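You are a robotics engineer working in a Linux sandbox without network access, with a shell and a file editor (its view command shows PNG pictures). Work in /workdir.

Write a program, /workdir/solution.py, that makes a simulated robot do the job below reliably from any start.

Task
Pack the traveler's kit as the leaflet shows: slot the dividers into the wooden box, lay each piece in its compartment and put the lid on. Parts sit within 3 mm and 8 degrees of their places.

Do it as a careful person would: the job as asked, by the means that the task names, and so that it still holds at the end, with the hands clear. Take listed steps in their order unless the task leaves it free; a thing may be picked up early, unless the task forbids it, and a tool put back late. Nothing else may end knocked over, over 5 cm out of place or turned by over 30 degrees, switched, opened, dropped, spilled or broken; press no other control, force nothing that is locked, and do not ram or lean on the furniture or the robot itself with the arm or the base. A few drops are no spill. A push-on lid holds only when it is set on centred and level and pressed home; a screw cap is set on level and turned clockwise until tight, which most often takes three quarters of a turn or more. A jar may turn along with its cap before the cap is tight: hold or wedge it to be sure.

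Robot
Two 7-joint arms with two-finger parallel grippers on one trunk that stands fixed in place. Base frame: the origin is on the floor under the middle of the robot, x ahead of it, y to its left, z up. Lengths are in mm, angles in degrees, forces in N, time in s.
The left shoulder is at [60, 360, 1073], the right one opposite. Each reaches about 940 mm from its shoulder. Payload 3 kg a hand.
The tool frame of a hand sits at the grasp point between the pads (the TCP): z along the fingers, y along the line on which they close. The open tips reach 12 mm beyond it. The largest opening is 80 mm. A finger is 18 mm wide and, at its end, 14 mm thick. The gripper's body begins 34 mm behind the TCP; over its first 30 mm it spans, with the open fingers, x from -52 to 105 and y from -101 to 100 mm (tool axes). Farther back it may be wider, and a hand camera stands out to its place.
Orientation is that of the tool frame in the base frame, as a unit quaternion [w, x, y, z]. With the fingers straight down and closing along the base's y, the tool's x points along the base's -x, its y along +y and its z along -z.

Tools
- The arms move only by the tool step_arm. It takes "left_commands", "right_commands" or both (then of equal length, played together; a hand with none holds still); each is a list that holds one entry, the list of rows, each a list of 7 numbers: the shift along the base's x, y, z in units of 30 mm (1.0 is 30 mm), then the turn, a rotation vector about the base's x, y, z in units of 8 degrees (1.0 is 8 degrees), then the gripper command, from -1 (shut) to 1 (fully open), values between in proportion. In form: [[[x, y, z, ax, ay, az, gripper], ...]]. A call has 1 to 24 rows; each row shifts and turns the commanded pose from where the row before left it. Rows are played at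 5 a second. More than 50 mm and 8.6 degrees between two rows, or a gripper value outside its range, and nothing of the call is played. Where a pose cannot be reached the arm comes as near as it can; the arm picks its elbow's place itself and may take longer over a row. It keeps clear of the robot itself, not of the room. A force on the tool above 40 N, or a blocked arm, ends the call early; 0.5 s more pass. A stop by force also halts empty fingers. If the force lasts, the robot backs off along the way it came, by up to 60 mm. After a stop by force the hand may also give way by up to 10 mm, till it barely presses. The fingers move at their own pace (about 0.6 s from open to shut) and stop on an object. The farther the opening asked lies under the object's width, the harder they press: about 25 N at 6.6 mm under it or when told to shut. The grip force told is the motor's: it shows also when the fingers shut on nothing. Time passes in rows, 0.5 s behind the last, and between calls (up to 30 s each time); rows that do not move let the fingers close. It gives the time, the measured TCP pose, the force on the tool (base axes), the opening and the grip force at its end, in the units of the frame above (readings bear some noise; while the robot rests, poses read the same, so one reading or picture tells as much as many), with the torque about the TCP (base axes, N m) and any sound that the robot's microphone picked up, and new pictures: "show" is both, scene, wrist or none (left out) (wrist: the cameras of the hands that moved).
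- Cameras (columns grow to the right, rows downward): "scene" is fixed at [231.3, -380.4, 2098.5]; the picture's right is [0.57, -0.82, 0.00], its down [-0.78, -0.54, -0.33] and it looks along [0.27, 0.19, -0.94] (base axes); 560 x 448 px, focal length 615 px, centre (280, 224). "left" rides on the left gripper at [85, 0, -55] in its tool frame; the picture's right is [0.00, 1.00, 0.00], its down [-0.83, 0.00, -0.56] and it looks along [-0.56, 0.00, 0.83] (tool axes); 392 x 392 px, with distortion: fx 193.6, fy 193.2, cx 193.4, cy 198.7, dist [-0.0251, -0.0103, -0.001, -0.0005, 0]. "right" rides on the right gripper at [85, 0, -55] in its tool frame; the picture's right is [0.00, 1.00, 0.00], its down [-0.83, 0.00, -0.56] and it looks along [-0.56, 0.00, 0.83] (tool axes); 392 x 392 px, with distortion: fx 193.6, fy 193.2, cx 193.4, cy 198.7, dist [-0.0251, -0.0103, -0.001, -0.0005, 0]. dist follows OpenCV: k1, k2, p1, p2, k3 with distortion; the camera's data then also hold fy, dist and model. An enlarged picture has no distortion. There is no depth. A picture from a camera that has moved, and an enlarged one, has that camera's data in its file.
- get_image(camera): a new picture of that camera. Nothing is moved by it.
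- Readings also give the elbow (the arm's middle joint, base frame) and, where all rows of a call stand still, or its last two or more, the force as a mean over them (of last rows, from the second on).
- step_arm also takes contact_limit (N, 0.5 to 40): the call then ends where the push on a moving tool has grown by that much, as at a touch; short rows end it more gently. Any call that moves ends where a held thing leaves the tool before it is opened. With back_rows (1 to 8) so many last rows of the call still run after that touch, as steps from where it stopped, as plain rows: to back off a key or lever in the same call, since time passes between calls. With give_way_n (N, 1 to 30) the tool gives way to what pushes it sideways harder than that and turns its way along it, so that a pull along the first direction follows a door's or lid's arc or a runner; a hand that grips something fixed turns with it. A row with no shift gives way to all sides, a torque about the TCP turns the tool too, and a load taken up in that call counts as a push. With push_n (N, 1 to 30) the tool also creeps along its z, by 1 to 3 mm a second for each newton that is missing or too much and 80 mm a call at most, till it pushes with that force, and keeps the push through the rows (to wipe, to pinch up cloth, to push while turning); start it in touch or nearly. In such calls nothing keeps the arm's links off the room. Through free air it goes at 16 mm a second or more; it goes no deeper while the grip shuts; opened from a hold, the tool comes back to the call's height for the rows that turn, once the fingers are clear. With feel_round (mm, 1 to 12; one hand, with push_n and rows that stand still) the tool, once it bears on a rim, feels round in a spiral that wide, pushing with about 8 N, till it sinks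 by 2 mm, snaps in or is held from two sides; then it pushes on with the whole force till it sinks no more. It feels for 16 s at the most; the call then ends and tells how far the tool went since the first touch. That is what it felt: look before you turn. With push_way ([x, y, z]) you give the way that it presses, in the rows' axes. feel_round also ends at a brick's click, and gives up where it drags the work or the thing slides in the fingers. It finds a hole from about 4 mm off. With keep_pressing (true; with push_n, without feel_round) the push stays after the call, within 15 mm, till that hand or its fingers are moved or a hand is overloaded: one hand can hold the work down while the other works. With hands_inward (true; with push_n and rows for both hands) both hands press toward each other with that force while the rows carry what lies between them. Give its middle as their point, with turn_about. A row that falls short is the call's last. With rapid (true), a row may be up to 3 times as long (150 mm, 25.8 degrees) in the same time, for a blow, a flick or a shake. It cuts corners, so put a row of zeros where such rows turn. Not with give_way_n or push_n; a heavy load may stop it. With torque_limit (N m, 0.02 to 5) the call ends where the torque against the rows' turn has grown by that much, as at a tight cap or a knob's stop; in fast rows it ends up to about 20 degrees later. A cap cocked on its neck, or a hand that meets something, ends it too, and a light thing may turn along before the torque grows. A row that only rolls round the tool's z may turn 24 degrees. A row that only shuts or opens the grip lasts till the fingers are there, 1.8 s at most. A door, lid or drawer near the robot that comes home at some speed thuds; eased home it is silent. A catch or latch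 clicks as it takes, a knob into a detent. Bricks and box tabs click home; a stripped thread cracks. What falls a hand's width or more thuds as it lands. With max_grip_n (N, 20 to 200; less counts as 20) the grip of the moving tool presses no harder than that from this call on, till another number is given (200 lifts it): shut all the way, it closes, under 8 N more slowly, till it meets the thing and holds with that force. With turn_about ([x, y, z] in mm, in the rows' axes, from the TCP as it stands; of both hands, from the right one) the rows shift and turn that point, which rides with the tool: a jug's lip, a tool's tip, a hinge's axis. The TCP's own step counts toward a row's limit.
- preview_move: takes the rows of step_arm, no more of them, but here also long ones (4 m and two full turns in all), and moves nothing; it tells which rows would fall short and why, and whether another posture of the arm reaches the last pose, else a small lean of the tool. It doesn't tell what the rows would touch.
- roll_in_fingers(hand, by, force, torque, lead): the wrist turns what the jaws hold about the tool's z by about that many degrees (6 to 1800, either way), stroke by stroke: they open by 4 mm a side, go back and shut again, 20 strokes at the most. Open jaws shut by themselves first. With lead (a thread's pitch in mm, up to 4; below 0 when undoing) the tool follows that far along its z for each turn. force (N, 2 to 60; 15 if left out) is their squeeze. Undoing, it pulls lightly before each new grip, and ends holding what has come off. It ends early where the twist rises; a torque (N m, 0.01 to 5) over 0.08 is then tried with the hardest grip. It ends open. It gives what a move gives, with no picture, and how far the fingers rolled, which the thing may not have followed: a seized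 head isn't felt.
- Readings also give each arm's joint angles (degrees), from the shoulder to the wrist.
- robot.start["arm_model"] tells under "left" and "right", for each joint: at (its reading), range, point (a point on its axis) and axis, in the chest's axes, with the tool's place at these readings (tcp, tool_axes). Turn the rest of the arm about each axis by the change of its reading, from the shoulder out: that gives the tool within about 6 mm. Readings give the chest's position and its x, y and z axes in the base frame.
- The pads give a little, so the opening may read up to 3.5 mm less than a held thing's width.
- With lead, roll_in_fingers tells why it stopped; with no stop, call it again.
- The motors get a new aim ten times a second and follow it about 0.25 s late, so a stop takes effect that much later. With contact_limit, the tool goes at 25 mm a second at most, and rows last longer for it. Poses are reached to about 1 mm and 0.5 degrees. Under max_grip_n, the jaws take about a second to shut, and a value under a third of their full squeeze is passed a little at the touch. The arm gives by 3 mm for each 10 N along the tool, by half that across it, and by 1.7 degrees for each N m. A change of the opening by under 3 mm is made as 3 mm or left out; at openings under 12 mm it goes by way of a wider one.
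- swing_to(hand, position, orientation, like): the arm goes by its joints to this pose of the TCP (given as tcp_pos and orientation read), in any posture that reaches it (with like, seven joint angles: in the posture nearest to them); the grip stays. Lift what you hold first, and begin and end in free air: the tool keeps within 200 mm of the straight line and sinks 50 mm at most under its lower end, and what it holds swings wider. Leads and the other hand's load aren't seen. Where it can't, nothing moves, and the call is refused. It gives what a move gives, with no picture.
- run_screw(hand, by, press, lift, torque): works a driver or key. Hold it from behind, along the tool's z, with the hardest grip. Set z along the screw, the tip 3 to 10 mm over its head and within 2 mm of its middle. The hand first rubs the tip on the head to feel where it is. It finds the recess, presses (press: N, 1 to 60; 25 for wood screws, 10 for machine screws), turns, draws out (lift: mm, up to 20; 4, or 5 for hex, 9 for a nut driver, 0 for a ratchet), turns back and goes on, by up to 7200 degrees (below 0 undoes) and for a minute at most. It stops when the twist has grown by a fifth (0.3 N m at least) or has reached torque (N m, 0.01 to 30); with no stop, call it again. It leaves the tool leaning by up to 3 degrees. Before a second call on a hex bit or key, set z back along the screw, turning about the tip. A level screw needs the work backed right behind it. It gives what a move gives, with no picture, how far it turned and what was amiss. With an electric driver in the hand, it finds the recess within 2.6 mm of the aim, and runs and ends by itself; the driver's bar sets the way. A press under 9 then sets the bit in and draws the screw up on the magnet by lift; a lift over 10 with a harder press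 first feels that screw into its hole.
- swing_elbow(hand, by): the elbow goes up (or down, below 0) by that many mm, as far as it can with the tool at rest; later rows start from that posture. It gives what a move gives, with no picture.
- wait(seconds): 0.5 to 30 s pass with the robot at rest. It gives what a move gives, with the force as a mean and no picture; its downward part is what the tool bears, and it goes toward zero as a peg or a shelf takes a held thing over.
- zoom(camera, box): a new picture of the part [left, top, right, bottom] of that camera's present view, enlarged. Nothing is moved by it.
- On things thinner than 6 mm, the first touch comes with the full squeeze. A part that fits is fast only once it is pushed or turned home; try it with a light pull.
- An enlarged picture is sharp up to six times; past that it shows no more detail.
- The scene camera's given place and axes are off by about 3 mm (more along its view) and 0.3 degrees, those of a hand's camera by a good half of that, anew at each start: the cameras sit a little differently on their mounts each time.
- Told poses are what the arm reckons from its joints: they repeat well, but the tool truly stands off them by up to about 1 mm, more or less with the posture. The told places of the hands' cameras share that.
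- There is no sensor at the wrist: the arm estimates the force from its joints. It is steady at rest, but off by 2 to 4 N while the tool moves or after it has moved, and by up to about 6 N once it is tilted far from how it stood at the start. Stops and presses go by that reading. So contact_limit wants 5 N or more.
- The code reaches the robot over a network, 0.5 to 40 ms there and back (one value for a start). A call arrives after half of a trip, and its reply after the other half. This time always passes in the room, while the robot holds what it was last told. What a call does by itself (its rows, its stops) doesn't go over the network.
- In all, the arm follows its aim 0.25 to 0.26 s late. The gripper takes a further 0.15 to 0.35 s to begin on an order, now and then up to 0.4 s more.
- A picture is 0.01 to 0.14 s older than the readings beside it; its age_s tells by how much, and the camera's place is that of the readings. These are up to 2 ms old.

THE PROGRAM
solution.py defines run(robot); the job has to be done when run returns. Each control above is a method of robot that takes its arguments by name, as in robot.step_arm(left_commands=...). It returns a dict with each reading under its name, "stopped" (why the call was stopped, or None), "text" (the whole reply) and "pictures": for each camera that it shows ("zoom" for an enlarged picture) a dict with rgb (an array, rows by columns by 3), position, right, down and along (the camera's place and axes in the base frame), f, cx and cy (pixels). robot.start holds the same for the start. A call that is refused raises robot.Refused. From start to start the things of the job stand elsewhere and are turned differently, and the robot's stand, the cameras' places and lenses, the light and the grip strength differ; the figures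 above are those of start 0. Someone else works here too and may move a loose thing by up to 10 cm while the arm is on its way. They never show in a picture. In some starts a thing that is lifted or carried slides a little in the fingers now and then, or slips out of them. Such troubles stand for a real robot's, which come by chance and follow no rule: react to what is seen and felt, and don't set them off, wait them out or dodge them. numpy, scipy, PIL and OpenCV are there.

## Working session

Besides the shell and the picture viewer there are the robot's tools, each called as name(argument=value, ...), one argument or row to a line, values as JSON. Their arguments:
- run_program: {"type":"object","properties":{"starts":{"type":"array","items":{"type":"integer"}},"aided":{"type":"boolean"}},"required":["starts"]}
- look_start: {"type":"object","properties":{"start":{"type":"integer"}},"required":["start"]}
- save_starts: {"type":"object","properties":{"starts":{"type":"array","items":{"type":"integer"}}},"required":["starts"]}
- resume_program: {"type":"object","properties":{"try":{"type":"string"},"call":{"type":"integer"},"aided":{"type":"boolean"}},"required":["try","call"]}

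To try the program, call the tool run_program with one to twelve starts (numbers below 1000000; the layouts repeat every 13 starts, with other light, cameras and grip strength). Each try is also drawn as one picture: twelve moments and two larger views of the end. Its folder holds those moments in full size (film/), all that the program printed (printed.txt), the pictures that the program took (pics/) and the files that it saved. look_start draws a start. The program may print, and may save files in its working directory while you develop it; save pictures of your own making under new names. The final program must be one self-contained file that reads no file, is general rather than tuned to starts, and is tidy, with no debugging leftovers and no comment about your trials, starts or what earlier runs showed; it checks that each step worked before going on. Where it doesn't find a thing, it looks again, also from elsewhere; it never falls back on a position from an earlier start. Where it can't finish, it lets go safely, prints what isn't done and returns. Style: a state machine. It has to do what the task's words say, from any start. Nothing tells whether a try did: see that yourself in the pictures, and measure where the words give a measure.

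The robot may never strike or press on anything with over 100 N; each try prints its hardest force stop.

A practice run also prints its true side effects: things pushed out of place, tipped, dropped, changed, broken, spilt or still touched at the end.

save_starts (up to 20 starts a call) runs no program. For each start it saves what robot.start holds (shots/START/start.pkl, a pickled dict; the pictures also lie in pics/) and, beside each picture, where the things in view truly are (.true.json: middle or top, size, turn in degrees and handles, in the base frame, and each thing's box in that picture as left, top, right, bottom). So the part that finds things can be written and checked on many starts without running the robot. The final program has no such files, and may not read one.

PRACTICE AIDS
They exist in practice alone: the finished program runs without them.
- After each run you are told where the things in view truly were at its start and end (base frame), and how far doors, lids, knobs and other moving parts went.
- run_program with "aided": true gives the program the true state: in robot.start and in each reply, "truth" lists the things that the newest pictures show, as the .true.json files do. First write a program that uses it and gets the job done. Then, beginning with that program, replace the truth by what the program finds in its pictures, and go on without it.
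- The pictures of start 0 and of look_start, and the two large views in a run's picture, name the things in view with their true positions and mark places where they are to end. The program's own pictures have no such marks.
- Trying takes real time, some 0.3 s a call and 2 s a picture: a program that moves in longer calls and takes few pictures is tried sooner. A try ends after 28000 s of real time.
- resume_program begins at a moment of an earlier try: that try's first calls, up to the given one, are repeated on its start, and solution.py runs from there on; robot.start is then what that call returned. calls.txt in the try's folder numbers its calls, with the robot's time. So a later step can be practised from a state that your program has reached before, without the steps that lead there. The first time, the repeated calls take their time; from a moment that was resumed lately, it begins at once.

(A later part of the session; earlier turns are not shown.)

```bash
cd /workdir && md5sum solution.py && cat > dev/t/end073.txt <<'EOF'
3003 box:739,-123,-88 long:739,-124,756,-88 s:738,-79,756,-178 s:740,-147,756,-179 bee:771,-43,753,-89 teal:772,-112,752,0 stamp:704,-114,753,-88 key:708,-194,762,-88 lid:740,-124,790,-89
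3004 box:706,-71,-38 long:706,-71,756,-38 s:671,-43,756,-128 s:725,-86,756,-128 bee:667,4,753,-38 stamp:676,-91,753,-38 manila:740,-140,752,-37 red:720,-38,767,0 key:740,-140,762,-38 lid:706,-71,790,-38
3005 box:747,-136,-89 long:747,-135,756,-89 s:748,-160,756,-179 s:747,-91,756,-179 bee:780,-56,753,-89 teal:782,-125,752,0 stamp:713,-126,753,-89 pink:783,-205,753,-89 manila:714,-205,752,-89 red:781,-124,767,0 key:714,-206,762,-89 lid:748,-136,790,-89
3006 box:749,-141,-86 long:748,-141,756,-86 s:751,-165,756,-176 s:745,-96,756,-176 tree:708,-66,753,-85 teal:783,-128,752,0 stamp:714,-134,753,-85 pink:788,-207,753,-86 manila:720,-213,752,-85 red:782,-128,767,0 key:721,-214,762,-86 lid:748,-141,790,-86
3007 box:740,-221,-91 long:740,-221,756,-91 s:740,-245,756,179 s:740,-176,756,179 bee:774,-143,753,-90 pink:774,-290,753,-91 key:706,-290,762,-91 lid:741,-221,790,-91
3008 box:745,-151,-93 long:746,-151,756,-93 s:744,-175,756,177 s:748,-106,756,177 bee:783,-73,753,-92 teal:780,-142,752,0 stamp:713,-138,753,-93 pink:777,-221,753,-93 manila:708,-218,752,-93 red:781,-143,767,0 key:708,-219,762,-93 lid:746,-150,790,-93
3009 box:747,-116,-79 long:747,-116,756,-79 s:739,-72,756,-169 s:752,-139,756,-169 teal:780,-99,752,0 stamp:711,-111,753,-79 pink:795,-177,753,-79 red:779,-98,767,0 key:728,-190,762,-79 lid:748,-116,790,-79
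EOF
python3 dev/t/endchk.py < dev/t/end073.txt; cat dev/t/endchk.py; cat dev/t/prelid.py; ls
```

```text
3613ce112c2d6cff58f521f0d19a63c2  solution.py
3003 worst 1.4 mm 1 deg | long 1.0/0 s 1.1/0 s 0.2/1 bee 0.7/1 teal 1.3/0 stamp 0.3/0 key 0.3/0 lid 1.4/1 | unlisted: ['tree', 'pink', 'manila', 'red']
3004 worst 2.7 mm 1 deg | long 0.0/0 s 0.5/0 s 0.2/0 bee 2.7/0 stamp 0.9/0 manila 1.1/1 red 1.2/0 key 0.9/0 lid 0.0/0 | unlisted: ['tree', 'teal', 'pink']
3005 worst 1.1 mm 0 deg | long 1.0/0 s 0.6/0 s 0.8/0 bee 0.1/0 teal 0.7/0 stamp 0.7/0 pink 0.7/0 manila 0.7/0 red 1.0/0 key 1.1/0 lid 1.0/0 | unlisted: ['tree']
3006 worst 2.2 mm 1 deg | long 1.0/0 s 0.3/0 s 0.9/0 tree 2.2/1 teal 0.3/0 stamp 1.1/1 pink 0.5/0 manila 1.0/1 red 0.7/0 key 0.8/0 lid 1.0/0 | unlisted: ['bee']
3007 worst 2.1 mm 1 deg | long 0.0/0 s 0.4/0 s 0.8/0 bee 2.1/1 pink 0.9/0 key 0.9/0 lid 1.0/0 | unlisted: ['tree', 'teal', 'stamp', 'manila', 'red']
3008 worst 2.0 mm 1 deg | long 1.0/0 s 0.3/0 s 0.6/0 bee 0.7/1 teal 0.3/0 stamp 2.0/0 pink 1.4/0 manila 1.1/0 red 1.2/0 key 0.4/0 lid 1.4/0 | unlisted: ['tree']
3009 worst 1.4 mm 0 deg | long 0.0/0 s 0.6/0 s 0.7/0 teal 1.1/0 stamp 1.3/0 pink 1.0/0 red 1.1/0 key 1.4/0 lid 1.0/0 | unlisted: ['bee', 'tree', 'manila']
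# usage: endchk.py < lines "start box:x,y,yaw name:x,y,z,yaw ..."
import sys,numpy as np
P={'long':(0,0,756),'s':None,'bee':(-79.5,34.5,753),'tree':(-79.5,-34.5,753),'teal':(-10.5,34.5,752),'stamp':(-10.5,-34.5,753),'pink':(69,34.5,753),'manila':(69,-34.5,752),'red':(-10.5,34.5,767),'key':(70.2,-33.5,762),'lid':(0,0,790)}
for l in sys.stdin:
    w=l.split()
    if not w: continue
    d=[(x.split(':')[0],[float(v) for v in x.split(':')[1].split(',')]) for x in w[1:]]
    bx,by,byaw=d[0][1]; c,s=np.cos(np.radians(byaw)),np.sin(np.radians(byaw)); out=[]; worst=0; wa=0
    for n,(x,y,z,yaw) in d[1:]:
        u,v=(x-bx)*c+(y-by)*s,(y-by)*c-(x-bx)*s
        t=P[n] or (min((-45,24),key=lambda a:abs(a-u)),0,756)
        e=np.linalg.norm([u-t[0],v-t[1],z-t[2]]); per=180 if n in('s','lid') else 360
        a=0 if n in('teal','red') else abs((yaw-byaw-(90 if n=='s' else 0)+per/2)%per-per/2)
        out.append(f'{n} {e:.1f}/{a:.0f}'); worst=max(worst,e); wa=max(wa,a)
    print(w[0],f'worst {worst:.1f} mm {wa:.0f} deg |',' '.join(out),'| unlisted:',[n for n in P if n not in dict(d)])
# last unobstructed picture of the filled box in unaided runs, rectified into the box frame with the places marked
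import sys,glob,json,numpy as np,cv2
exec(open('/workdir/solution.py').read())
ends={}
for f in sys.argv[1:]:
    for l in open(f):
        w=l.split()
        if w: ends[w[0]]=[float(v) for v in w[1].split(':')[1].split(',')]
tiles=[]
for s,(bx,by,byaw) in ends.items():
    d=sorted(glob.glob(f'/workdir/runs/*_start{s}'))[-1]; box=frame((bx,by,TABLE),byaw)
    best=None
    for f in sorted(glob.glob(d+'/pics/*_zoom.png'),key=lambda f:int(f.split('/')[-1].split('_')[0]))[-26:]:
        j=json.load(open(f[:-3]+'json')); im=cv2.imread(f)
        R=np.array([j[k] for k in('right','down','along')]); P=apply(box,grid(span(80,-80,0.5),span(-125,125,0.5),[22])[:,[1,0,2]])
        L=(P-j['position'])@R.T; px=(j['f']*L[:,:2]/L[:,2:]+[j['cx']-.5,j['cy']-.5]).astype(np.float32).reshape(321,501,2)
        t=cv2.remap(im,px,None,cv2.INTER_LINEAR); cover=((px>0)&(px<im.shape[0])).all(-1).mean()
        hsv=cv2.cvtColor(t,cv2.COLOR_BGR2HSV); red=(((hsv[...,0]<8)|(hsv[...,0]>170))&(hsv[...,1]>110)).mean()
        sc=cover*red
        if best is None or sc>best[0]: best=(sc,t,f)
    t=best[1].copy(); cv2.putText(t,s,(4,16),0,.55,(255,255,255),2); tiles.append(cv2.resize(t,(420,269),interpolation=cv2.INTER_AREA))
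while len(tiles)%3: tiles.append(tiles[0]*0)
cv2.imwrite('/workdir/view/a.png',np.vstack([np.hstack(tiles[i:i+3]) for i in range(0,len(tiles),3)]))
dev
dev_ctx10
dev_ctx11
dev_ctx12
dev_ctx13
dev_ctx14
dev_ctx15
dev_ctx16
dev_ctx3
dev_ctx4
dev_ctx5
dev_ctx6
dev_ctx7
dev_ctx8
dev_ctx9
final_v1.py.txt
final_v2.py.txt
final_v3.py.txt
pics
runs
shots
solution.py
start0
view
```

run_program(
  starts=[3010,3011,3012,3013,3014,3015],
)

```text
start 3010: the program ran to its end; ended at 720 s after 590 calls; force stops 0; side effects: none; picture: runs/074_start3010/film.png
truly, at the start (base frame, mm): keepsake box middle [782.0, -127.0, 760.0], turned -89.0 degrees; long divider middle [643.0, 134.0, 755.0], turned -95.0 degrees; short divider middle [575.0, 140.0, 755.0], turned -95.0 degrees; short divider middle [609.0, 137.0, 755.0], turned -95.0 degrees; bee seal tin middle [587.0, -448.0, 748.0], turned 6.0 degrees; tree seal tin middle [695.0, -289.0, 748.0], turned 170.0 degrees; teal washi tape middle [873.0, -305.0, 747.0], turned 47.0 degrees; postage stamp box middle [664.0, -152.0, 748.0], turned 18.0 degrees; pink ticket bundle middle [615.0, -364.0, 748.0], turned 23.0 degrees; manila tag bundle middle [720.0, -385.0, 747.0], turned -167.0 degrees; red washi tape middle [933.0, -458.0, 747.0], turned -34.0 degrees; little brass key middle [598.0, -66.0, 753.0], turned -65.0 degrees; keepsake box lid middle [792.0, 138.0, 756.0], turned -83.0 degrees; key rest middle [597.0, -65.0, 745.0], turned -65.0 degrees; divider rest middle [609.0, 137.0, 746.0], turned -95.0 degrees; teal box left front ear middle [607.0, 387.0, 741.0], turned to -0.0 degrees (shut 90.0, open 0.0)
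truly, at the end (base frame, mm): keepsake box middle [768.0, -126.0, 760.0], turned -73.0 degrees; long divider middle [767.0, -126.0, 756.0], turned -73.0 degrees; short divider middle [755.0, -83.0, 756.0], turned -163.0 degrees; short divider middle [774.0, -149.0, 756.0], turned -163.0 degrees; tree seal tin middle [712.0, -60.0, 753.0], turned -74.0 degrees; teal washi tape middle [797.0, -107.0, 752.0], turned -26.0 degrees; postage stamp box middle [731.0, -126.0, 753.0], turned -73.0 degrees; pink ticket bundle middle [820.0, -183.0, 753.0], turned -73.0 degrees; manila tag bundle middle [754.0, -202.0, 752.0], turned -73.0 degrees; red washi tape middle [797.0, -106.0, 767.0], turned -133.0 degrees; little brass key middle [755.0, -202.0, 762.0], turned -73.0 degrees; keepsake box lid middle [768.0, -126.0, 790.0], turned -73.0 degrees; teal box left front ear middle [607.0, 387.0, 741.0], turned to -0.0 degrees (shut 90.0, open 0.0); teal box left side middle [606.0, 489.0, 741.0], turned to 0.0 degrees (shut 90.0, open 0.0); teal box left back ear middle [607.0, 590.0, 741.0], turned to 0.0 degrees (shut 90.0, open 0.0); key rest middle [597.0, -65.0, 745.0], turned -65.0 degrees
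truly, parts that move: teal box left front ear turns from 90 (shut) to 0 (open) degrees: -0 at the start, -0 to -0 on the way, -0 at the end; teal box left side turns from 90 (shut) to 0 (open) degrees: 0 at the start, 0 to 0 on the way, 0 at the end; teal box left back ear turns from 90 (shut) to 0 (open) degrees: 0 at the start, 0 to 0 on the way, 0 at the end; teal box inner wall turns from 90 (shut) to 0 (open) degrees: -0 at the start, -0 to -0 on the way, -0 at the end; teal box wall top turns from 90 (shut) to 0 (open) degrees: -0 at the start, -0 to -0 on the way, -0 at the end

start 3011: the program ran to its end; ended at 883 s after 716 calls; force stops 0; side effects: none; picture: runs/074_start3011/film.png
truly, at the start (base frame, mm): keepsake box middle [813.0, -147.0, 760.0], turned -80.0 degrees; long divider middle [665.0, 130.0, 755.0], turned -90.0 degrees; short divider middle [597.0, 129.0, 755.0], turned -90.0 degrees; short divider middle [631.0, 129.0, 755.0], turned -90.0 degrees; bee seal tin middle [715.0, -478.0, 748.0], turned -172.0 degrees; tree seal tin middle [795.0, -369.0, 748.0], turned 5.0 degrees; teal washi tape middle [791.0, -434.0, 747.0], turned -143.0 degrees; postage stamp box middle [655.0, -57.0, 748.0], turned 104.0 degrees; pink ticket bundle middle [605.0, -291.0, 748.0], turned -173.0 degrees; manila tag bundle middle [930.0, -338.0, 747.0], turned 133.0 degrees; red washi tape middle [855.0, -444.0, 747.0], turned 23.0 degrees; little brass key middle [618.0, -169.0, 753.0], turned -98.0 degrees; keepsake box lid middle [805.0, 127.0, 756.0], turned -94.0 degrees; divider rest middle [631.0, 129.0, 746.0], turned -90.0 degrees; key rest middle [617.0, -168.0, 745.0], turned -98.0 degrees; teal box left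 front ear middle [607.0, 387.0, 741.0], turned to -0.0 degrees (shut 90.0, open 0.0)
truly, at the end (base frame, mm): keepsake box middle [769.0, -136.0, 760.0], turned -84.0 degrees; long divider middle [769.0, -135.0, 756.0], turned -84.0 degrees; short divider middle [771.0, -160.0, 756.0], turned -174.0 degrees; short divider middle [764.0, -91.0, 756.0], turned -174.0 degrees; bee seal tin middle [794.0, -53.0, 753.0], turned -83.0 degrees; tree seal tin middle [726.0, -61.0, 753.0], turned -85.0 degrees; teal washi tape middle [801.0, -121.0, 752.0], turned -78.0 degrees; postage stamp box middle [734.0, -128.0, 753.0], turned -84.0 degrees; pink ticket bundle middle [809.0, -201.0, 753.0], turned -84.0 degrees; manila tag bundle middle [742.0, -208.0, 752.0], turned -85.0 degrees; red washi tape middle [802.0, -122.0, 767.0], turned 89.0 degrees; little brass key middle [743.0, -208.0, 762.0], turned -84.0 degrees; keepsake box lid middle [769.0, -136.0, 790.0], turned -84.0 degrees; key rest middle [617.0, -168.0, 745.0], turned -98.0 degrees; teal box left front ear middle [607.0, 387.0, 741.0], turned to -0.0 degrees (shut 90.0, open 0.0); teal box left side middle [606.0, 489.0, 741.0], turned to 0.0 degrees (shut 90.0, open 0.0)
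truly, parts that move: teal box left front ear turns from 90 (shut) to 0 (open) degrees: -0 at the start, -0 to -0 on the way, -0 at the end; teal box left side turns from 90 (shut) to 0 (open) degrees: 0 at the start, 0 to 0 on the way, 0 at the end; teal box left back ear turns from 90 (shut) to 0 (open) degrees: 0 at the start, 0 to 0 on the way, 0 at the end; teal box inner wall turns from 90 (shut) to 0 (open) degrees: -0 at the start, -0 to -0 on the way, -0 at the end; teal box wall top turns from 90 (shut) to 0 (open) degrees: -0 at the start, -0 to -0 on the way, -0 at the end
Setback: the held thing slipped out of the fingers.
Setback: the held thing slipped out of the fingers.

start 3012: the program ran to its end; ended at 793 s after 635 calls; force stops 0; side effects: none; picture: runs/074_start3012/film.png
truly, at the start (base frame, mm): keepsake box middle [778.0, -140.0, 760.0], turned 78.0 degrees; long divider middle [670.0, 150.0, 755.0], turned -97.0 degrees; short divider middle [602.0, 159.0, 755.0], turned -97.0 degrees; short divider middle [636.0, 155.0, 755.0], turned -97.0 degrees; bee seal tin middle [915.0, -200.0, 748.0], turned 169.0 degrees; tree seal tin middle [600.0, -487.0, 748.0], turned 44.0 degrees; teal washi tape middle [673.0, -336.0, 747.0], turned -7.0 degrees; postage stamp box middle [802.0, -320.0, 748.0], turned 177.0 degrees; pink ticket bundle middle [592.0, -380.0, 748.0], turned 179.0 degrees; manila tag bundle middle [900.0, -484.0, 747.0], turned -163.0 degrees; red washi tape middle [711.0, -440.0, 747.0], turned 116.0 degrees; little brass key middle [587.0, -82.0, 753.0], turned -78.0 degrees; keepsake box lid middle [805.0, 138.0, 756.0], turned -91.0 degrees; divider rest middle [636.0, 155.0, 746.0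], turned -97.0 degrees; key rest middle [586.0, -81.0, 745.0], turned -78.0 degrees; teal box left front ear middle [607.0, 387.0, 741.0], turned to -0.0 degrees (shut 90.0, open 0.0)
truly, at the end (base frame, mm): keepsake box middle [749.0, -121.0, 760.0], turned 97.0 degrees; long divider middle [750.0, -121.0, 756.0], turned 97.0 degrees; short divider middle [755.0, -165.0, 756.0], turned -173.0 degrees; short divider middle [746.0, -97.0, 756.0], turned -173.0 degrees; teal washi tape middle [717.0, -136.0, 752.0], turned -127.0 degrees; postage stamp box middle [784.0, -126.0, 753.0], turned 97.0 degrees; pink ticket bundle middle [707.0, -56.0, 753.0], turned 97.0 degrees; manila tag bundle middle [774.0, -47.0, 752.0], turned 97.0 degrees; red washi tape middle [717.0, -135.0, 767.0], turned -145.0 degrees; little brass key middle [774.0, -47.0, 762.0], turned 97.0 degrees; keepsake box lid middle [750.0, -121.0, 790.0], turned -83.0 degrees; teal box left front ear middle [607.0, 387.0, 741.0], turned to -0.0 degrees (shut 90.0, open 0.0); teal box left side middle [606.0, 489.0, 741.0], turned to 0.0 degrees (shut 90.0, open 0.0); teal box left back ear middle [607.0, 590.0, 741.0], turned to 0.0 degrees (shut 90.0, open 0.0); key rest middle [586.0, -81.0, 745.0], turned -78.0 degrees; teal box front wall middle [735.0, 387.0, 741.0], turned to -0.0 degrees (shut 90.0, open 0.0)
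truly, parts that move: teal box left front ear turns from 90 (shut) to 0 (open) degrees: -0 at the start, -0 to -0 on the way, -0 at the end; teal box left side turns from 90 (shut) to 0 (open) degrees: 0 at the start, 0 to 0 on the way, 0 at the end; teal box left back ear turns from 90 (shut) to 0 (open) degrees: 0 at the start, 0 to 0 on the way, 0 at the end; teal box inner wall turns from 90 (shut) to 0 (open) degrees: -0 at the start, -0 to -0 on the way, -0 at the end; teal box wall top turns from 90 (shut) to 0 (open) degrees: -0 at the start, -0 to -0 on the way, -0 at the end; teal box front wall turns from 90 (shut) to 0 (open) degrees: -0 at the start, -0 to -0 on the way, -0 at the end
Setback: the fingers found no teal tape.

start 3013: the program ran to its end; ended at 794 s after 636 calls; force stops 0; side effects: none; picture: runs/074_start3013/film.png
truly, at the start (base frame, mm): keepsake box middle [822.0, -175.0, 760.0], turned -94.0 degrees; long divider middle [681.0, 100.0, 755.0], turned -98.0 degrees; short divider middle [613.0, 109.0, 755.0], turned -98.0 degrees; short divider middle [647.0, 104.0, 755.0], turned -98.0 degrees; bee seal tin middle [896.0, -469.0, 748.0], turned 110.0 degrees; tree seal tin middle [586.0, -432.0, 748.0], turned -15.0 degrees; teal washi tape middle [693.0, -348.0, 747.0], turned 130.0 degrees; postage stamp box middle [684.0, -201.0, 748.0], turned -83.0 degrees; pink ticket bundle middle [707.0, -427.0, 748.0], turned 46.0 degrees; manila tag bundle middle [858.0, -379.0, 747.0], turned 159.0 degrees; red washi tape middle [698.0, -513.0, 747.0], turned 148.0 degrees; little brass key middle [594.0, -101.0, 753.0], turned -77.0 degrees; keepsake box lid middle [826.0, 84.0, 756.0], turned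 -89.0 degrees; divider rest middle [647.0, 104.0, 746.0], turned -98.0 degrees; teal box left front ear middle [607.0, 337.0, 741.0], turned to -0.0 degrees (shut 90.0, open 0.0); teal box inner wall middle [735.0, 277.0, 741.0], turned to -0.0 degrees (shut 90.0, open 0.0)
truly, at the end (base frame, mm): keepsake box middle [707.0, -164.0, 760.0], turned -93.0 degrees; long divider middle [706.0, -164.0, 756.0], turned -93.0 degrees; short divider middle [705.0, -188.0, 756.0], turned 177.0 degrees; short divider middle [709.0, -119.0, 756.0], turned 177.0 degrees; bee seal tin middle [746.0, -87.0, 753.0], turned -94.0 degrees; teal washi tape middle [741.0, -155.0, 752.0], turned 36.0 degrees; postage stamp box middle [673.0, -151.0, 753.0], turned -93.0 degrees; pink ticket bundle middle [737.0, -234.0, 753.0], turned -94.0 degrees; manila tag bundle middle [668.0, -230.0, 752.0], turned -94.0 degrees; little brass key middle [668.0, -232.0, 762.0], turned -93.0 degrees; keepsake box lid middle [706.0, -164.0, 790.0], turned -94.0 degrees; teal box left side middle [606.0, 439.0, 741.0], turned to 0.0 degrees (shut 90.0, open 0.0); teal box left front ear middle [607.0, 337.0, 741.0], turned to -0.0 degrees (shut 90.0, open 0.0); teal box left back ear middle [607.0, 540.0, 741.0], turned to 0.0 degrees (shut 90.0, open 0.0); key rest middle [593.0, -100.0, 745.0], turned -77.0 degrees; teal box left lid wing middle [616.0, 643.0, 741.0], turned to 0.0 degrees (shut 90.0, open 0.0)
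truly, parts that move: teal box left front ear turns from 90 (shut) to 0 (open) degrees: -0 at the start, -0 to -0 on the way, -0 at the end; teal box inner wall turns from 90 (shut) to 0 (open) degrees: -0 at the start, -0 to -0 on the way, -0 at the end; teal box left side turns from 90 (shut) to 0 (open) degrees: 0 at the start, 0 to 0 on the way, 0 at the end; teal box left back ear turns from 90 (shut) to 0 (open) degrees: 0 at the start, 0 to 0 on the way, 0 at the end; teal box wall top turns from 90 (shut) to 0 (open) degrees: -0 at the start, -0 to -0 on the way, -0 at the end; teal box left lid wing turns from 90 (shut) to 0 (open) degrees: 0 at the start, 0 to 0 on the way, 0 at the end
Setback: the fingers found no tree tin.

start 3014: the program ran to its end; ended at 848 s after 685 calls; force stops 0; side effects: none; picture: runs/074_start3014/film.png
truly, at the start (base frame, mm): keepsake box middle [800.0, -153.0, 760.0], turned 43.0 degrees; long divider middle [637.0, 121.0, 755.0], turned -89.0 degrees; short divider middle [569.0, 120.0, 755.0], turned -89.0 degrees; short divider middle [603.0, 120.0, 755.0], turned -89.0 degrees; bee seal tin middle [570.0, -193.0, 748.0], turned -122.0 degrees; tree seal tin middle [805.0, -473.0, 748.0], turned 10.0 degrees; teal washi tape middle [684.0, -462.0, 747.0], turned -25.0 degrees; postage stamp box middle [651.0, -357.0, 748.0], turned 68.0 degrees; pink ticket bundle middle [609.0, -70.0, 748.0], turned 13.0 degrees; manila tag bundle middle [883.0, -423.0, 747.0], turned 5.0 degrees; red washi tape middle [842.0, -347.0, 747.0], turned -36.0 degrees; little brass key middle [631.0, -161.0, 753.0], turned -90.0 degrees; keepsake box lid middle [810.0, 127.0, 756.0], turned -96.0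 degrees; divider rest middle [603.0, 120.0, 746.0], turned -89.0 degrees; key rest middle [630.0, -160.0, 745.0], turned -90.0 degrees; teal box inner wall middle [735.0, 327.0, 741.0], turned to -0.0 degrees (shut 90.0, open 0.0)
truly, at the end (base frame, mm): keepsake box middle [760.0, -143.0, 760.0], turned 88.0 degrees; long divider middle [760.0, -143.0, 756.0], turned 88.0 degrees; short divider middle [760.0, -119.0, 756.0], turned 178.0 degrees; short divider middle [758.0, -188.0, 756.0], turned 178.0 degrees; bee seal tin middle [722.0, -221.0, 753.0], turned 88.0 degrees; pink ticket bundle middle [727.0, -72.0, 753.0], turned 88.0 degrees; manila tag bundle middle [796.0, -75.0, 752.0], turned 88.0 degrees; red washi tape middle [725.0, -152.0, 767.0], turned 127.0 degrees; little brass key middle [796.0, -73.0, 762.0], turned 88.0 degrees; keepsake box lid middle [760.0, -143.0, 790.0], turned -92.0 degrees; teal box left front ear middle [607.0, 387.0, 741.0], turned to -0.0 degrees (shut 90.0, open 0.0); teal box left side middle [606.0, 489.0, 741.0], turned to 0.0 degrees (shut 90.0, open 0.0); key rest middle [630.0, -160.0, 745.0], turned -90.0 degrees; teal box left back ear middle [607.0, 590.0, 741.0], turned to 0.0 degrees (shut 90.0, open 0.0); teal box front wall middle [735.0, 387.0, 741.0], turned to -0.0 degrees (shut 90.0, open 0.0); teal box middle [735.0, 489.0, 741.0], turned 0.0 degrees
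truly, parts that move: teal box inner wall turns from 90 (shut) to 0 (open) degrees: -0 at the start, -0 to -0 on the way, -0 at the end; teal box left front ear turns from 90 (shut) to 0 (open) degrees: -0 at the start, -0 to -0 on the way, -0 at the end; teal box left side turns from 90 (shut) to 0 (open) degrees: 0 at the start, 0 to 0 on the way, 0 at the end; teal box left back ear turns from 90 (shut) to 0 (open) degrees: 0 at the start, 0 to 0 on the way, 0 at the end; teal box wall top turns from 90 (shut) to 0 (open) degrees: -0 at the start, -0 to -0 on the way, -0 at the end; teal box front wall turns from 90 (shut) to 0 (open) degrees: -0 at the start, -0 to -0 on the way, -0 at the end
Setback: the held thing slipped out of the fingers.

start 3015: the program ran to its end; ended at 848 s after 679 calls; force stops 0; side effects: none; picture: runs/074_start3015/film.png
truly, at the start (base frame, mm): keepsake box middle [775.0, -137.0, 760.0], turned -86.0 degrees; long divider middle [689.0, 146.0, 755.0], turned -77.0 degrees; short divider middle [623.0, 131.0, 755.0], turned -77.0 degrees; short divider middle [656.0, 139.0, 755.0], turned -77.0 degrees; bee seal tin middle [892.0, -321.0, 748.0], turned 44.0 degrees; tree seal tin middle [646.0, -256.0, 748.0], turned -50.0 degrees; teal washi tape middle [608.0, -353.0, 747.0], turned 137.0 degrees; postage stamp box middle [620.0, -162.0, 748.0], turned -90.0 degrees; pink ticket bundle middle [692.0, -425.0, 748.0], turned 68.0 degrees; manila tag bundle middle [794.0, -384.0, 747.0], turned -18.0 degrees; red washi tape middle [908.0, -162.0, 747.0], turned -176.0 degrees; little brass key middle [610.0, -80.0, 753.0], turned -112.0 degrees; keepsake box lid middle [825.0, 146.0, 756.0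], turned -87.0 degrees; divider rest middle [656.0, 139.0, 746.0], turned -77.0 degrees; key rest middle [610.0, -79.0, 745.0], turned -112.0 degrees; teal box left front ear middle [607.0, 387.0, 741.0], turned to -0.0 degrees (shut 90.0, open 0.0)
truly, at the end (base frame, mm): keepsake box middle [747.0, -160.0, 760.0], turned -87.0 degrees; long divider middle [748.0, -160.0, 756.0], turned -87.0 degrees; short divider middle [749.0, -184.0, 756.0], turned -177.0 degrees; short divider middle [745.0, -115.0, 756.0], turned -177.0 degrees; bee seal tin middle [776.0, -80.0, 753.0], turned -87.0 degrees; tree seal tin middle [708.0, -82.0, 753.0], turned -88.0 degrees; teal washi tape middle [781.0, -148.0, 752.0], turned 50.0 degrees; postage stamp box middle [712.0, -152.0, 753.0], turned -87.0 degrees; pink ticket bundle middle [785.0, -226.0, 753.0], turned -87.0 degrees; manila tag bundle middle [717.0, -231.0, 752.0], turned -87.0 degrees; little brass key middle [718.0, -231.0, 762.0], turned -87.0 degrees; keepsake box lid middle [748.0, -160.0, 790.0], turned -87.0 degrees; teal box left front ear middle [607.0, 387.0, 741.0], turned to -0.0 degrees (shut 90.0, open 0.0); teal box left side middle [606.0, 489.0, 741.0], turned to 0.0 degrees (shut 90.0, open 0.0); teal box left back ear middle [607.0, 590.0, 741.0], turned to 0.0 degrees (shut 90.0, open 0.0); key rest middle [610.0, -79.0, 745.0], turned -112.0 degrees
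truly, parts that move: teal box left front ear turns from 90 (shut) to 0 (open) degrees: -0 at the start, -0 to -0 on the way, -0 at the end; teal box left side turns from 90 (shut) to 0 (open) degrees: 0 at the start, 0 to 0 on the way, 0 at the end; teal box left back ear turns from 90 (shut) to 0 (open) degrees: 0 at the start, 0 to 0 on the way, 0 at the end; teal box inner wall turns from 90 (shut) to 0 (open) degrees: -0 at the start, -0 to -0 on the way, -0 at the end; teal box wall top turns from 90 (shut) to 0 (open) degrees: -0 at the start, -0 to -0 on the way, -0 at the end
Setback: the fingers did not get the box's wall.
Setback: the bee tin has moved in the fingers.
```

```bash
cd /workdir && cat > dev/t/end074.txt <<'EOF'
3010 box:768,-126,-73 long:767,-126,756,-73 s:755,-83,756,-163 s:774,-149,756,-163 tree:712,-60,753,-74 teal:797,-107,752,0 stamp:731,-126,753,-73 pink:820,-183,753,-73 manila:754,-202,752,-73 red:797,-106,767,0 key:755,-202,762,-73 lid:768,-126,790,-73
3011 box:769,-136,-84 long:769,-135,756,-84 s:771,-160,756,-174 s:764,-91,756,-174 bee:794,-53,753,-83 tree:726,-61,753,-85 teal:801,-121,752,0 stamp:734,-128,753,-84 pink:809,-201,753,-84 manila:742,-208,752,-85 red:802,-122,767,0 key:743,-208,762,-84 lid:769,-136,790,-84
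3012 box:749,-121,97 long:750,-121,756,97 s:755,-165,756,-173 s:746,-97,756,-173 teal:717,-136,752,0 stamp:784,-126,753,97 pink:707,-56,753,97 manila:774,-47,752,97 red:717,-135,767,0 key:774,-47,762,97 lid:750,-121,790,-83
3013 box:707,-164,-93 long:706,-164,756,-93 s:705,-188,756,177 s:709,-119,756,177 bee:746,-87,753,-94 teal:741,-155,752,0 stamp:673,-151,753,-93 pink:737,-234,753,-94 manila:668,-230,752,-94 key:668,-232,762,-93 lid:706,-164,790,-94
3014 box:760,-143,88 long:760,-143,756,88 s:760,-119,756,178 s:758,-188,756,178 bee:722,-221,753,88 pink:727,-72,753,88 manila:796,-75,752,88 red:725,-152,767,0 key:796,-73,762,88 lid:760,-143,790,-92
3015 box:747,-160,-87 long:748,-160,756,-87 s:749,-184,756,-177 s:745,-115,756,-177 bee:776,-80,753,-87 tree:708,-82,753,-88 teal:781,-148,752,0 stamp:712,-152,753,-87 pink:785,-226,753,-87 manila:717,-231,752,-87 key:718,-231,762,-87 lid:748,-160,790,-87
EOF
python3 dev/t/endchk.py < dev/t/end074.txt; python3 dev/t/prelid.py dev/t/end073.txt && cp view/a.png view/pre073.png; python3 dev/t/prelid.py dev/t/end074.txt && cp view/a.png view/pre074.png; for d in runs/073_* runs/074_*; do echo "== $d"; cat $d/printed.txt; done
```

```text
3010 worst 1.8 mm 1 deg | long 1.0/0 s 0.2/0 s 1.0/0 tree 0.2/1 teal 1.5/0 stamp 0.9/0 pink 1.6/0 manila 1.2/0 red 0.9/0 key 1.8/0 lid 0.0/0 | unlisted: ['bee']
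3011 worst 1.5 mm 1 deg | long 1.0/0 s 0.5/0 s 0.4/0 bee 1.1/1 tree 0.6/1 teal 1.5/0 stamp 1.2/0 pink 1.5/0 manila 0.2/1 red 0.2/0 key 1.3/0 lid 0.0/0 | unlisted: []
3012 worst 1.6 mm 0 deg | long 1.0/0 s 0.8/0 s 0.2/0 teal 1.0/0 stamp 1.3/0 pink 1.0/0 manila 1.6/0 red 1.1/0 key 0.4/0 lid 1.0/0 | unlisted: ['bee', 'tree']
3013 worst 1.9 mm 1 deg | long 1.0/0 s 0.7/0 s 0.4/0 bee 0.7/1 teal 1.1/0 stamp 0.7/0 pink 1.1/1 manila 1.4/1 key 1.9/0 lid 1.0/1 | unlisted: ['tree', 'red']
3014 worst 1.3 mm 0 deg | long 0.0/0 s 0.8/0 s 0.4/0 bee 0.8/0 pink 1.3/0 manila 0.9/0 red 0.3/0 key 1.0/0 lid 0.0/0 | unlisted: ['tree', 'teal', 'stamp']
3015 worst 1.8 mm 1 deg | long 1.0/0 s 0.7/0 s 0.4/0 bee 1.8/0 tree 0.6/1 teal 0.3/0 stamp 0.7/0 pink 1.1/0 manila 0.9/0 key 1.2/0 lid 1.0/0 | unlisted: ['red']
== runs/073_start3003
Setback: the tree tin has moved in the fingers.
== runs/073_start3004
Setback: the held thing slipped out of the fingers.
Setback: the held thing slipped out of the fingers.
== runs/073_start3005
Setback: the box is not where it was.
== runs/073_start3006
== runs/073_start3007
Setback: the fingers found no bee tin.
Setback: the held thing slipped out of the fingers.
Setback: the held thing slipped out of the fingers.
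== runs/073_start3008
== runs/073_start3009
Setback: the bee tin has moved in the fingers.
Setback: the tree tin has moved in the fingers.
Setback: the held thing slipped out of the fingers.
== runs/074_start3010
== runs/074_start3011
Setback: the held thing slipped out of the fingers.
Setback: the held thing slipped out of the fingers.
== runs/074_start3012
Setback: the fingers found no teal tape.
== runs/074_start3013
Setback: the fingers found no tree tin.
== runs/074_start3014
Setback: the held thing slipped out of the fingers.
== runs/074_start3015
Setback: the fingers did not get the box's wall.
Setback: the bee tin has moved in the fingers.
```

View /workdir/view/pre073.png

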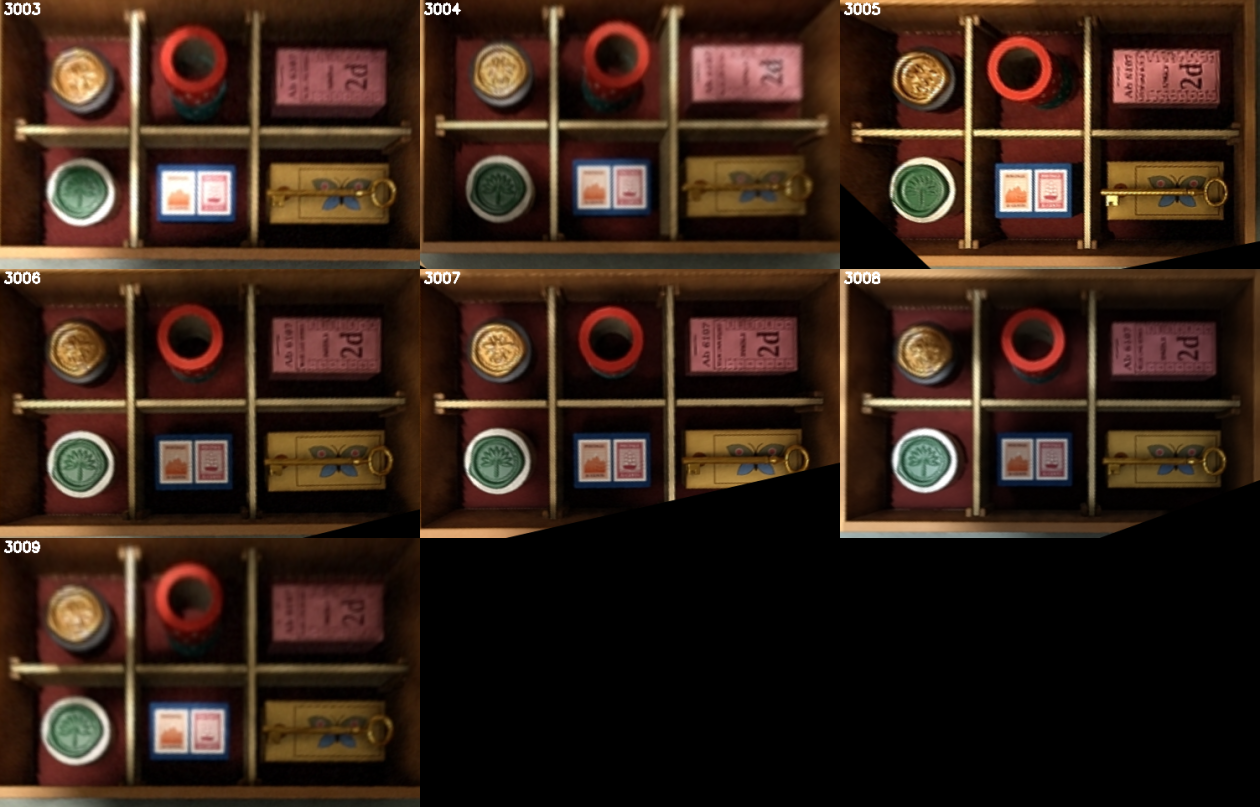

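View /workdir/view/pre074.png

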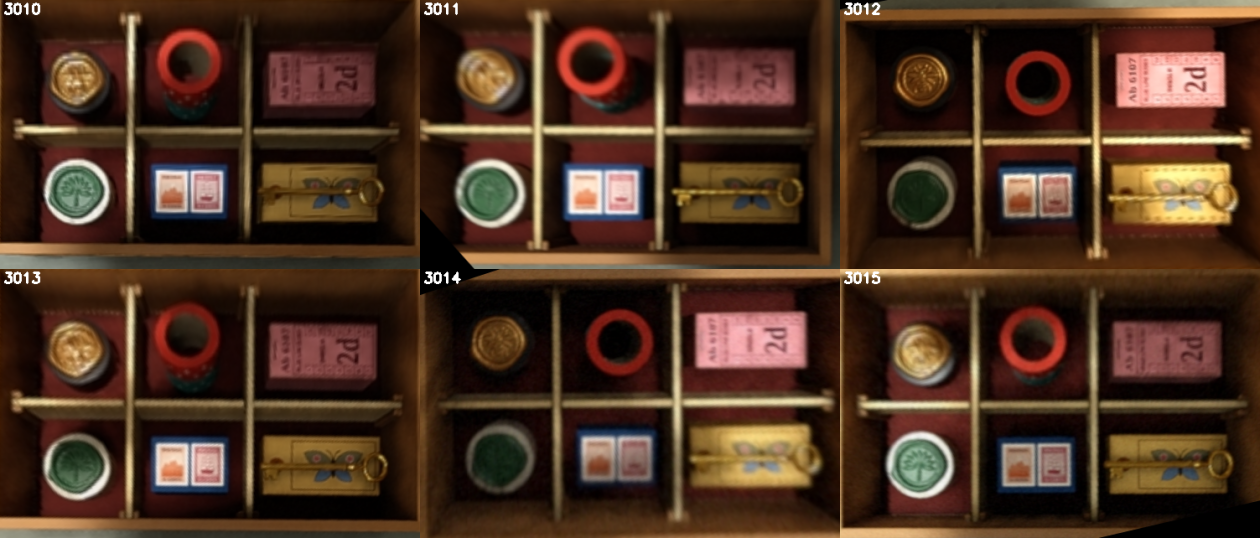

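```bash
cd /workdir && grep -n "def \|^class " solution.py | sed -n 1,220p
```

```text
22:def frame(position=(0, 0, 0), yaw=0.0, pitch=0.0, roll=0.0):
29:def shifted(pose, by):
36:def apply(pose, points):
40:def inverse(pose):
44:def yaw_of(pose):
48:def laid_on(z, pose):
53:def same_way(pose, other):
58:def lean_of(pose):
62:def wrap(angle, period=360.0):
66:def heading(angle):
71:def rotation_vector(matrix):
75:def turn_from(start, end):
80:def rotation_matrix(vector):
84:def unit(vectors):
88:def grid(*axes):
92:def span(low, high, step):
96:def oblong(length, width, x=0.0, y=0.0):
100:def disc(diameter, x=0.0, y=0.0):
104:def at_height(outline, z):
110:def rim(outline, z, step, side=1, face=1):
129:def prism(outline, height, step):
138:def block(length, width, top, x=0.0, y=0.0, bottom=0.0):
143:class Kind:
161:    def __post_init__(self):
164:    def outline(self, margin=0.0):
169:def flat_piece(size, colour, edges=(), patches=(), marks=()):
175:def tape(colour):
188:def tin(colour):
194:def divider(length, notches=()):
200:def key():
273:def lies_flat(pose):
278:def spine(pose):
283:def upper_face(pose):
300:def soft_step(value, width):
304:def hand_blocks(opening):
312:def blocked(eye, points, pose, blocks):
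326:def in_sight(tool, points, screens):
335:class View:
338:    def __init__(self, picture, tool, opening, mount, cast):
348:    def camera(self, mount=None):
353:    def project(self, points, mount=None):
357:    def shows(self, points, screens=()):
365:    def sample(self, pixels, image=None):
372:    def colour(self, name, tones):
384:def table_cast(views):
394:def edge_profiles(view, pixels, normals, reach, golden):
405:def facing(edges, eye):
410:def edge_evidence(views, edges, place, values, screens, radius, golden):
433:def best_shift(profiles, slopes, ranges):
451:def align(views, edges, place, ranges, screens=lambda pose: (), golden=False):
490:def cell_points(z):
494:def cells_of(points):
500:def paint(raster, outline, value, corner=CORNER, cell=CELL):
505:def footprint(name, pose, margin=0.0):
509:def corners_of(name, pose):
514:def colour_map(views, colour, z):
525:def search(views, kind, allowed, base=TABLE):
546:def likely_spots(views, name, untried):
556:def border(plane, starts, yaws, sideways):
571:def box_model(fittings):
582:def fit(views, name, pose, shift=4.0, turn=4.0, rise=0.0, lean=0.0, screens=(), fittings=()):
591:    def place(_, values):
601:def exposed(views, name, pose, screens):
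608:def traces(view, name, pose):
616:def accounted_for(views, name, pose, others):
628:def wooden(views, name, pose, screens):
640:def in_walls(name, pose, box):
648:def best_of(fits, views, name, screens):
654:def fit_held(views, name, tool, held):
658:    def place(_, values):
665:def balance(heights, along):
672:def come_to_rest(length, pose, ground):
679:def flat_spots(views, length, start, ground):
681:    def strength(first, second):
701:def settle(views, name, pose, screens):
703:    def notched(pose):
713:def rummage(views, name, start, ground, screens):
743:def rated(fits, views, name, others, screens):
745:    def rate(pose, quality):
755:def honed(tries, views, name, others, screens):
770:def end_sign(views, name, pose, screens=()):
772:    def evidence(at):
785:def seal_turn(view, pose):
796:def seal_relief(view, pose, radius):
805:def seal_moved(first, second, held):
814:def identify(views, name, pose, shift, screens=()):
828:def calibrate(views, name, pose):
830:    def place(_, values):
857:def upright(x, y, z, yaw):
863:def tool_poses(tips, yaws, tilts=0.0):
874:def twist_of(tools):
879:def swing_of(tool):
884:def eased(tool, lean):
891:def winding(hand, tools):
896:def wrist_of(hand, tools):
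915:def strain(hand, tools, spare=0.0):
924:def hand_points(opening):
926:    def shell(x, y, z):
938:def clear(relief, hand, tools, opening, stride=1):
940:    def above(points):
950:class Move:
959:class World:
962:    def __init__(self, poses, borders):
971:    def having(self, **poses):
977:    def without(self, *names):
980:    def with_box(self, box):
986:    def place(self, name):
989:    def relief(self, margin):
1003:    def effort(self, hand, tools, opening, spare=0.0):
1012:    def passable(self, tools, start, goal, opening):
1018:    def packing(self, name, spare=(0.0, 0.0), giver=None):
1047:    def astray(self, name):
1051:    def pinching(self, name, hand="left"):
1066:    def rescuing(self, name):
1090:    def fetching(self, name, spare=0.0):
1125:    def staging(self, name, later=None):
1163:    def dragging(self, name, goals, finger=0):
1185:    def hooking(self, name, goals, opening):
1193:    def drawing(self, start, goals, takes, cost, opening):
1206:    def pulling(self, name):
1227:    def blocker(self, name):
1239:    def sliding(self, goal):
1255:    def peephole(self, hand, over, held):
1260:        def merit(tool):
1273:    def serves(self, names, spare=0.0):
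1278:    def hindered(self, names, spare=0.0):
1280:        def able(name):
1286:    def box_goal(self, names, wanted=None):
1334:def cheapest(costs, count):
1339:def bearing(hand, points):
1344:def reach_to(pose):
1348:def lowest_tip(tools):
1352:def inside(box, pose):
1356:def between(start, end, count=6):
1362:def gap(box, steps, points):
1370:def swept(box, steps, name, pose):
1377:def hands_for(name):
1381:def own_turns(name):
1388:def packing_holds(name, cramped=False):
1417:class Setback(Exception):
1421:class Arm:
1424:    def __init__(self, robot, hand):
1432:    def read(self, reply):
1439:    def heed(self, reply):
1450:    def play(self, poses, **options):
1465:    def path(self, goal, step, turn):
1484:    def in_bounds(self, tool):
1491:    def follow(self, poses):
1499:    def move(self, goal, step=40.0, turn=TURN_STEP):
1512:    def touch(self, goal, force=8.0, step=4.0):
1521:    def press(self, goal, force):
1528:    def rise(self, by, step=20.0):
1531:    def grip(self, opening, rows=1):
1536:    def swing(self, goal, like, retries=3):
1551:    def roll(self, by):
1554:    def tuck_elbow(self):
1561:    def travel(self, goal, step=40.0):
1584:    def look(self, points=None, margin=0.15):
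1595:    def zoom(self, left, top, side):
1604:def aloft(tool):
1625:def sideways(name, off):
1630:def seated(name, held):
1639:class Packer:
1642:    def __init__(self, robot):
1657:    def park(self):
1660:    def use(self, hand):
1665:    def vantage(self, point, height, beyond=45.0):
1674:    def screens(self, name):
1680:    def masked(self, view):
1686:    def require(self, name, quality, claim="where it was"):
1692:    def packed(self):
1695:    def on_top(self, name):
1698:    def set_box(self, pose):
1702:    def check_box(self, shift=6.0, turn=3.0, leniency=-0.1):
1713:    def box_stands(self):
1721:    def calibrate_on(self, name, pose):
1736:    def find_borders(self, views):
1746:    def find_box(self, views, before):
1759:    def find_dividers(self, views, rest, names):
1771:    def find_things(self, views, wanted, known):
1776:        def confirm(name, guesses, least):
1799:    def sight_area(self, name, spot, outline, aside, beyond):
1807:    def find_stray(self, name, last):
1825:    def pinpoint(self, name, guess):
1844:    def inspect(self, name):
1851:    def sight_held(self, guess):
1859:    def follow_piece(self):
1871:    def follow_divider(self):
1883:    def above_slots(self):
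1889:    def line_up(self):
1901:    def sight_packed(self, name, height, aside=0.0):
1918:    def tool_for(self, place, height=0.0, turn=0.0):
1922:    def place_of_held(self):
1927:    def let_go(self, opening):
1932:    def set_down(self):
1942:    def done_with(self, name):
1950:    def not_done(self, name):
1957:    def begin(self):
1961:    def survey(self):
2004:    def choose(self):
2028:    def plan_packing(self):
2044:    def plan_clearing(self):
2078:    def slide_box(self):
2101:    def hover(self):
2118:    def grasp(self):
2129:    def fetch(self):
2145:    def hand_over(self):
2183:    def drag(self):
2196:    def hook(self):
2208:    def stage(self):
2217:    def level(self):
2241:    def slot(self):
2272:    def lay(self):
2291:    def verify_divider(self):
2300:    def verify_piece(self):
2325:    def fit_lid(self):
2342:    def verify_lid(self):
2357:    def seek_lid(self):
2366:    def put_back(self):
2370:    def recover(self):
```

```bash
cd /workdir && ls runs/074_start3010 runs/074_start3010/film && python3 - <<'EOF'
import glob,cv2,numpy as np
t=[]
for d in sorted(glob.glob('runs/073_*')+glob.glob('runs/074_*')):
    f=sorted(glob.glob(d+'/film/*'))
    f=[x for x in f if x.endswith('.png') or x.endswith('.jpg')]
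    im=cv2.imread(f[-1]); im=cv2.resize(im,(400,int(400*im.shape[0]/im.shape[1])),interpolation=cv2.INTER_AREA)
    cv2.putText(im,d[-4:],(4,18),0,.6,(255,255,255),2); t.append(im)
while len(t)%4: t.append(t[0]*0)
cv2.imwrite('view/ends.png',np.vstack([np.hstack(t[i:i+4]) for i in range(0,len(t),4)]))
EOF
```

```text
runs/074_start3010:
calls.txt
film
film.png
pics
printed.txt
solution.py

runs/074_start3010/film:
00_0s.png
01_24s.png
02_74s.png
03_97s.png
04_123s.png
05_179s.png
06_223s.png
07_309s.png
08_382s.png
09_472s.png
10_650s.png
11_720s.png
```

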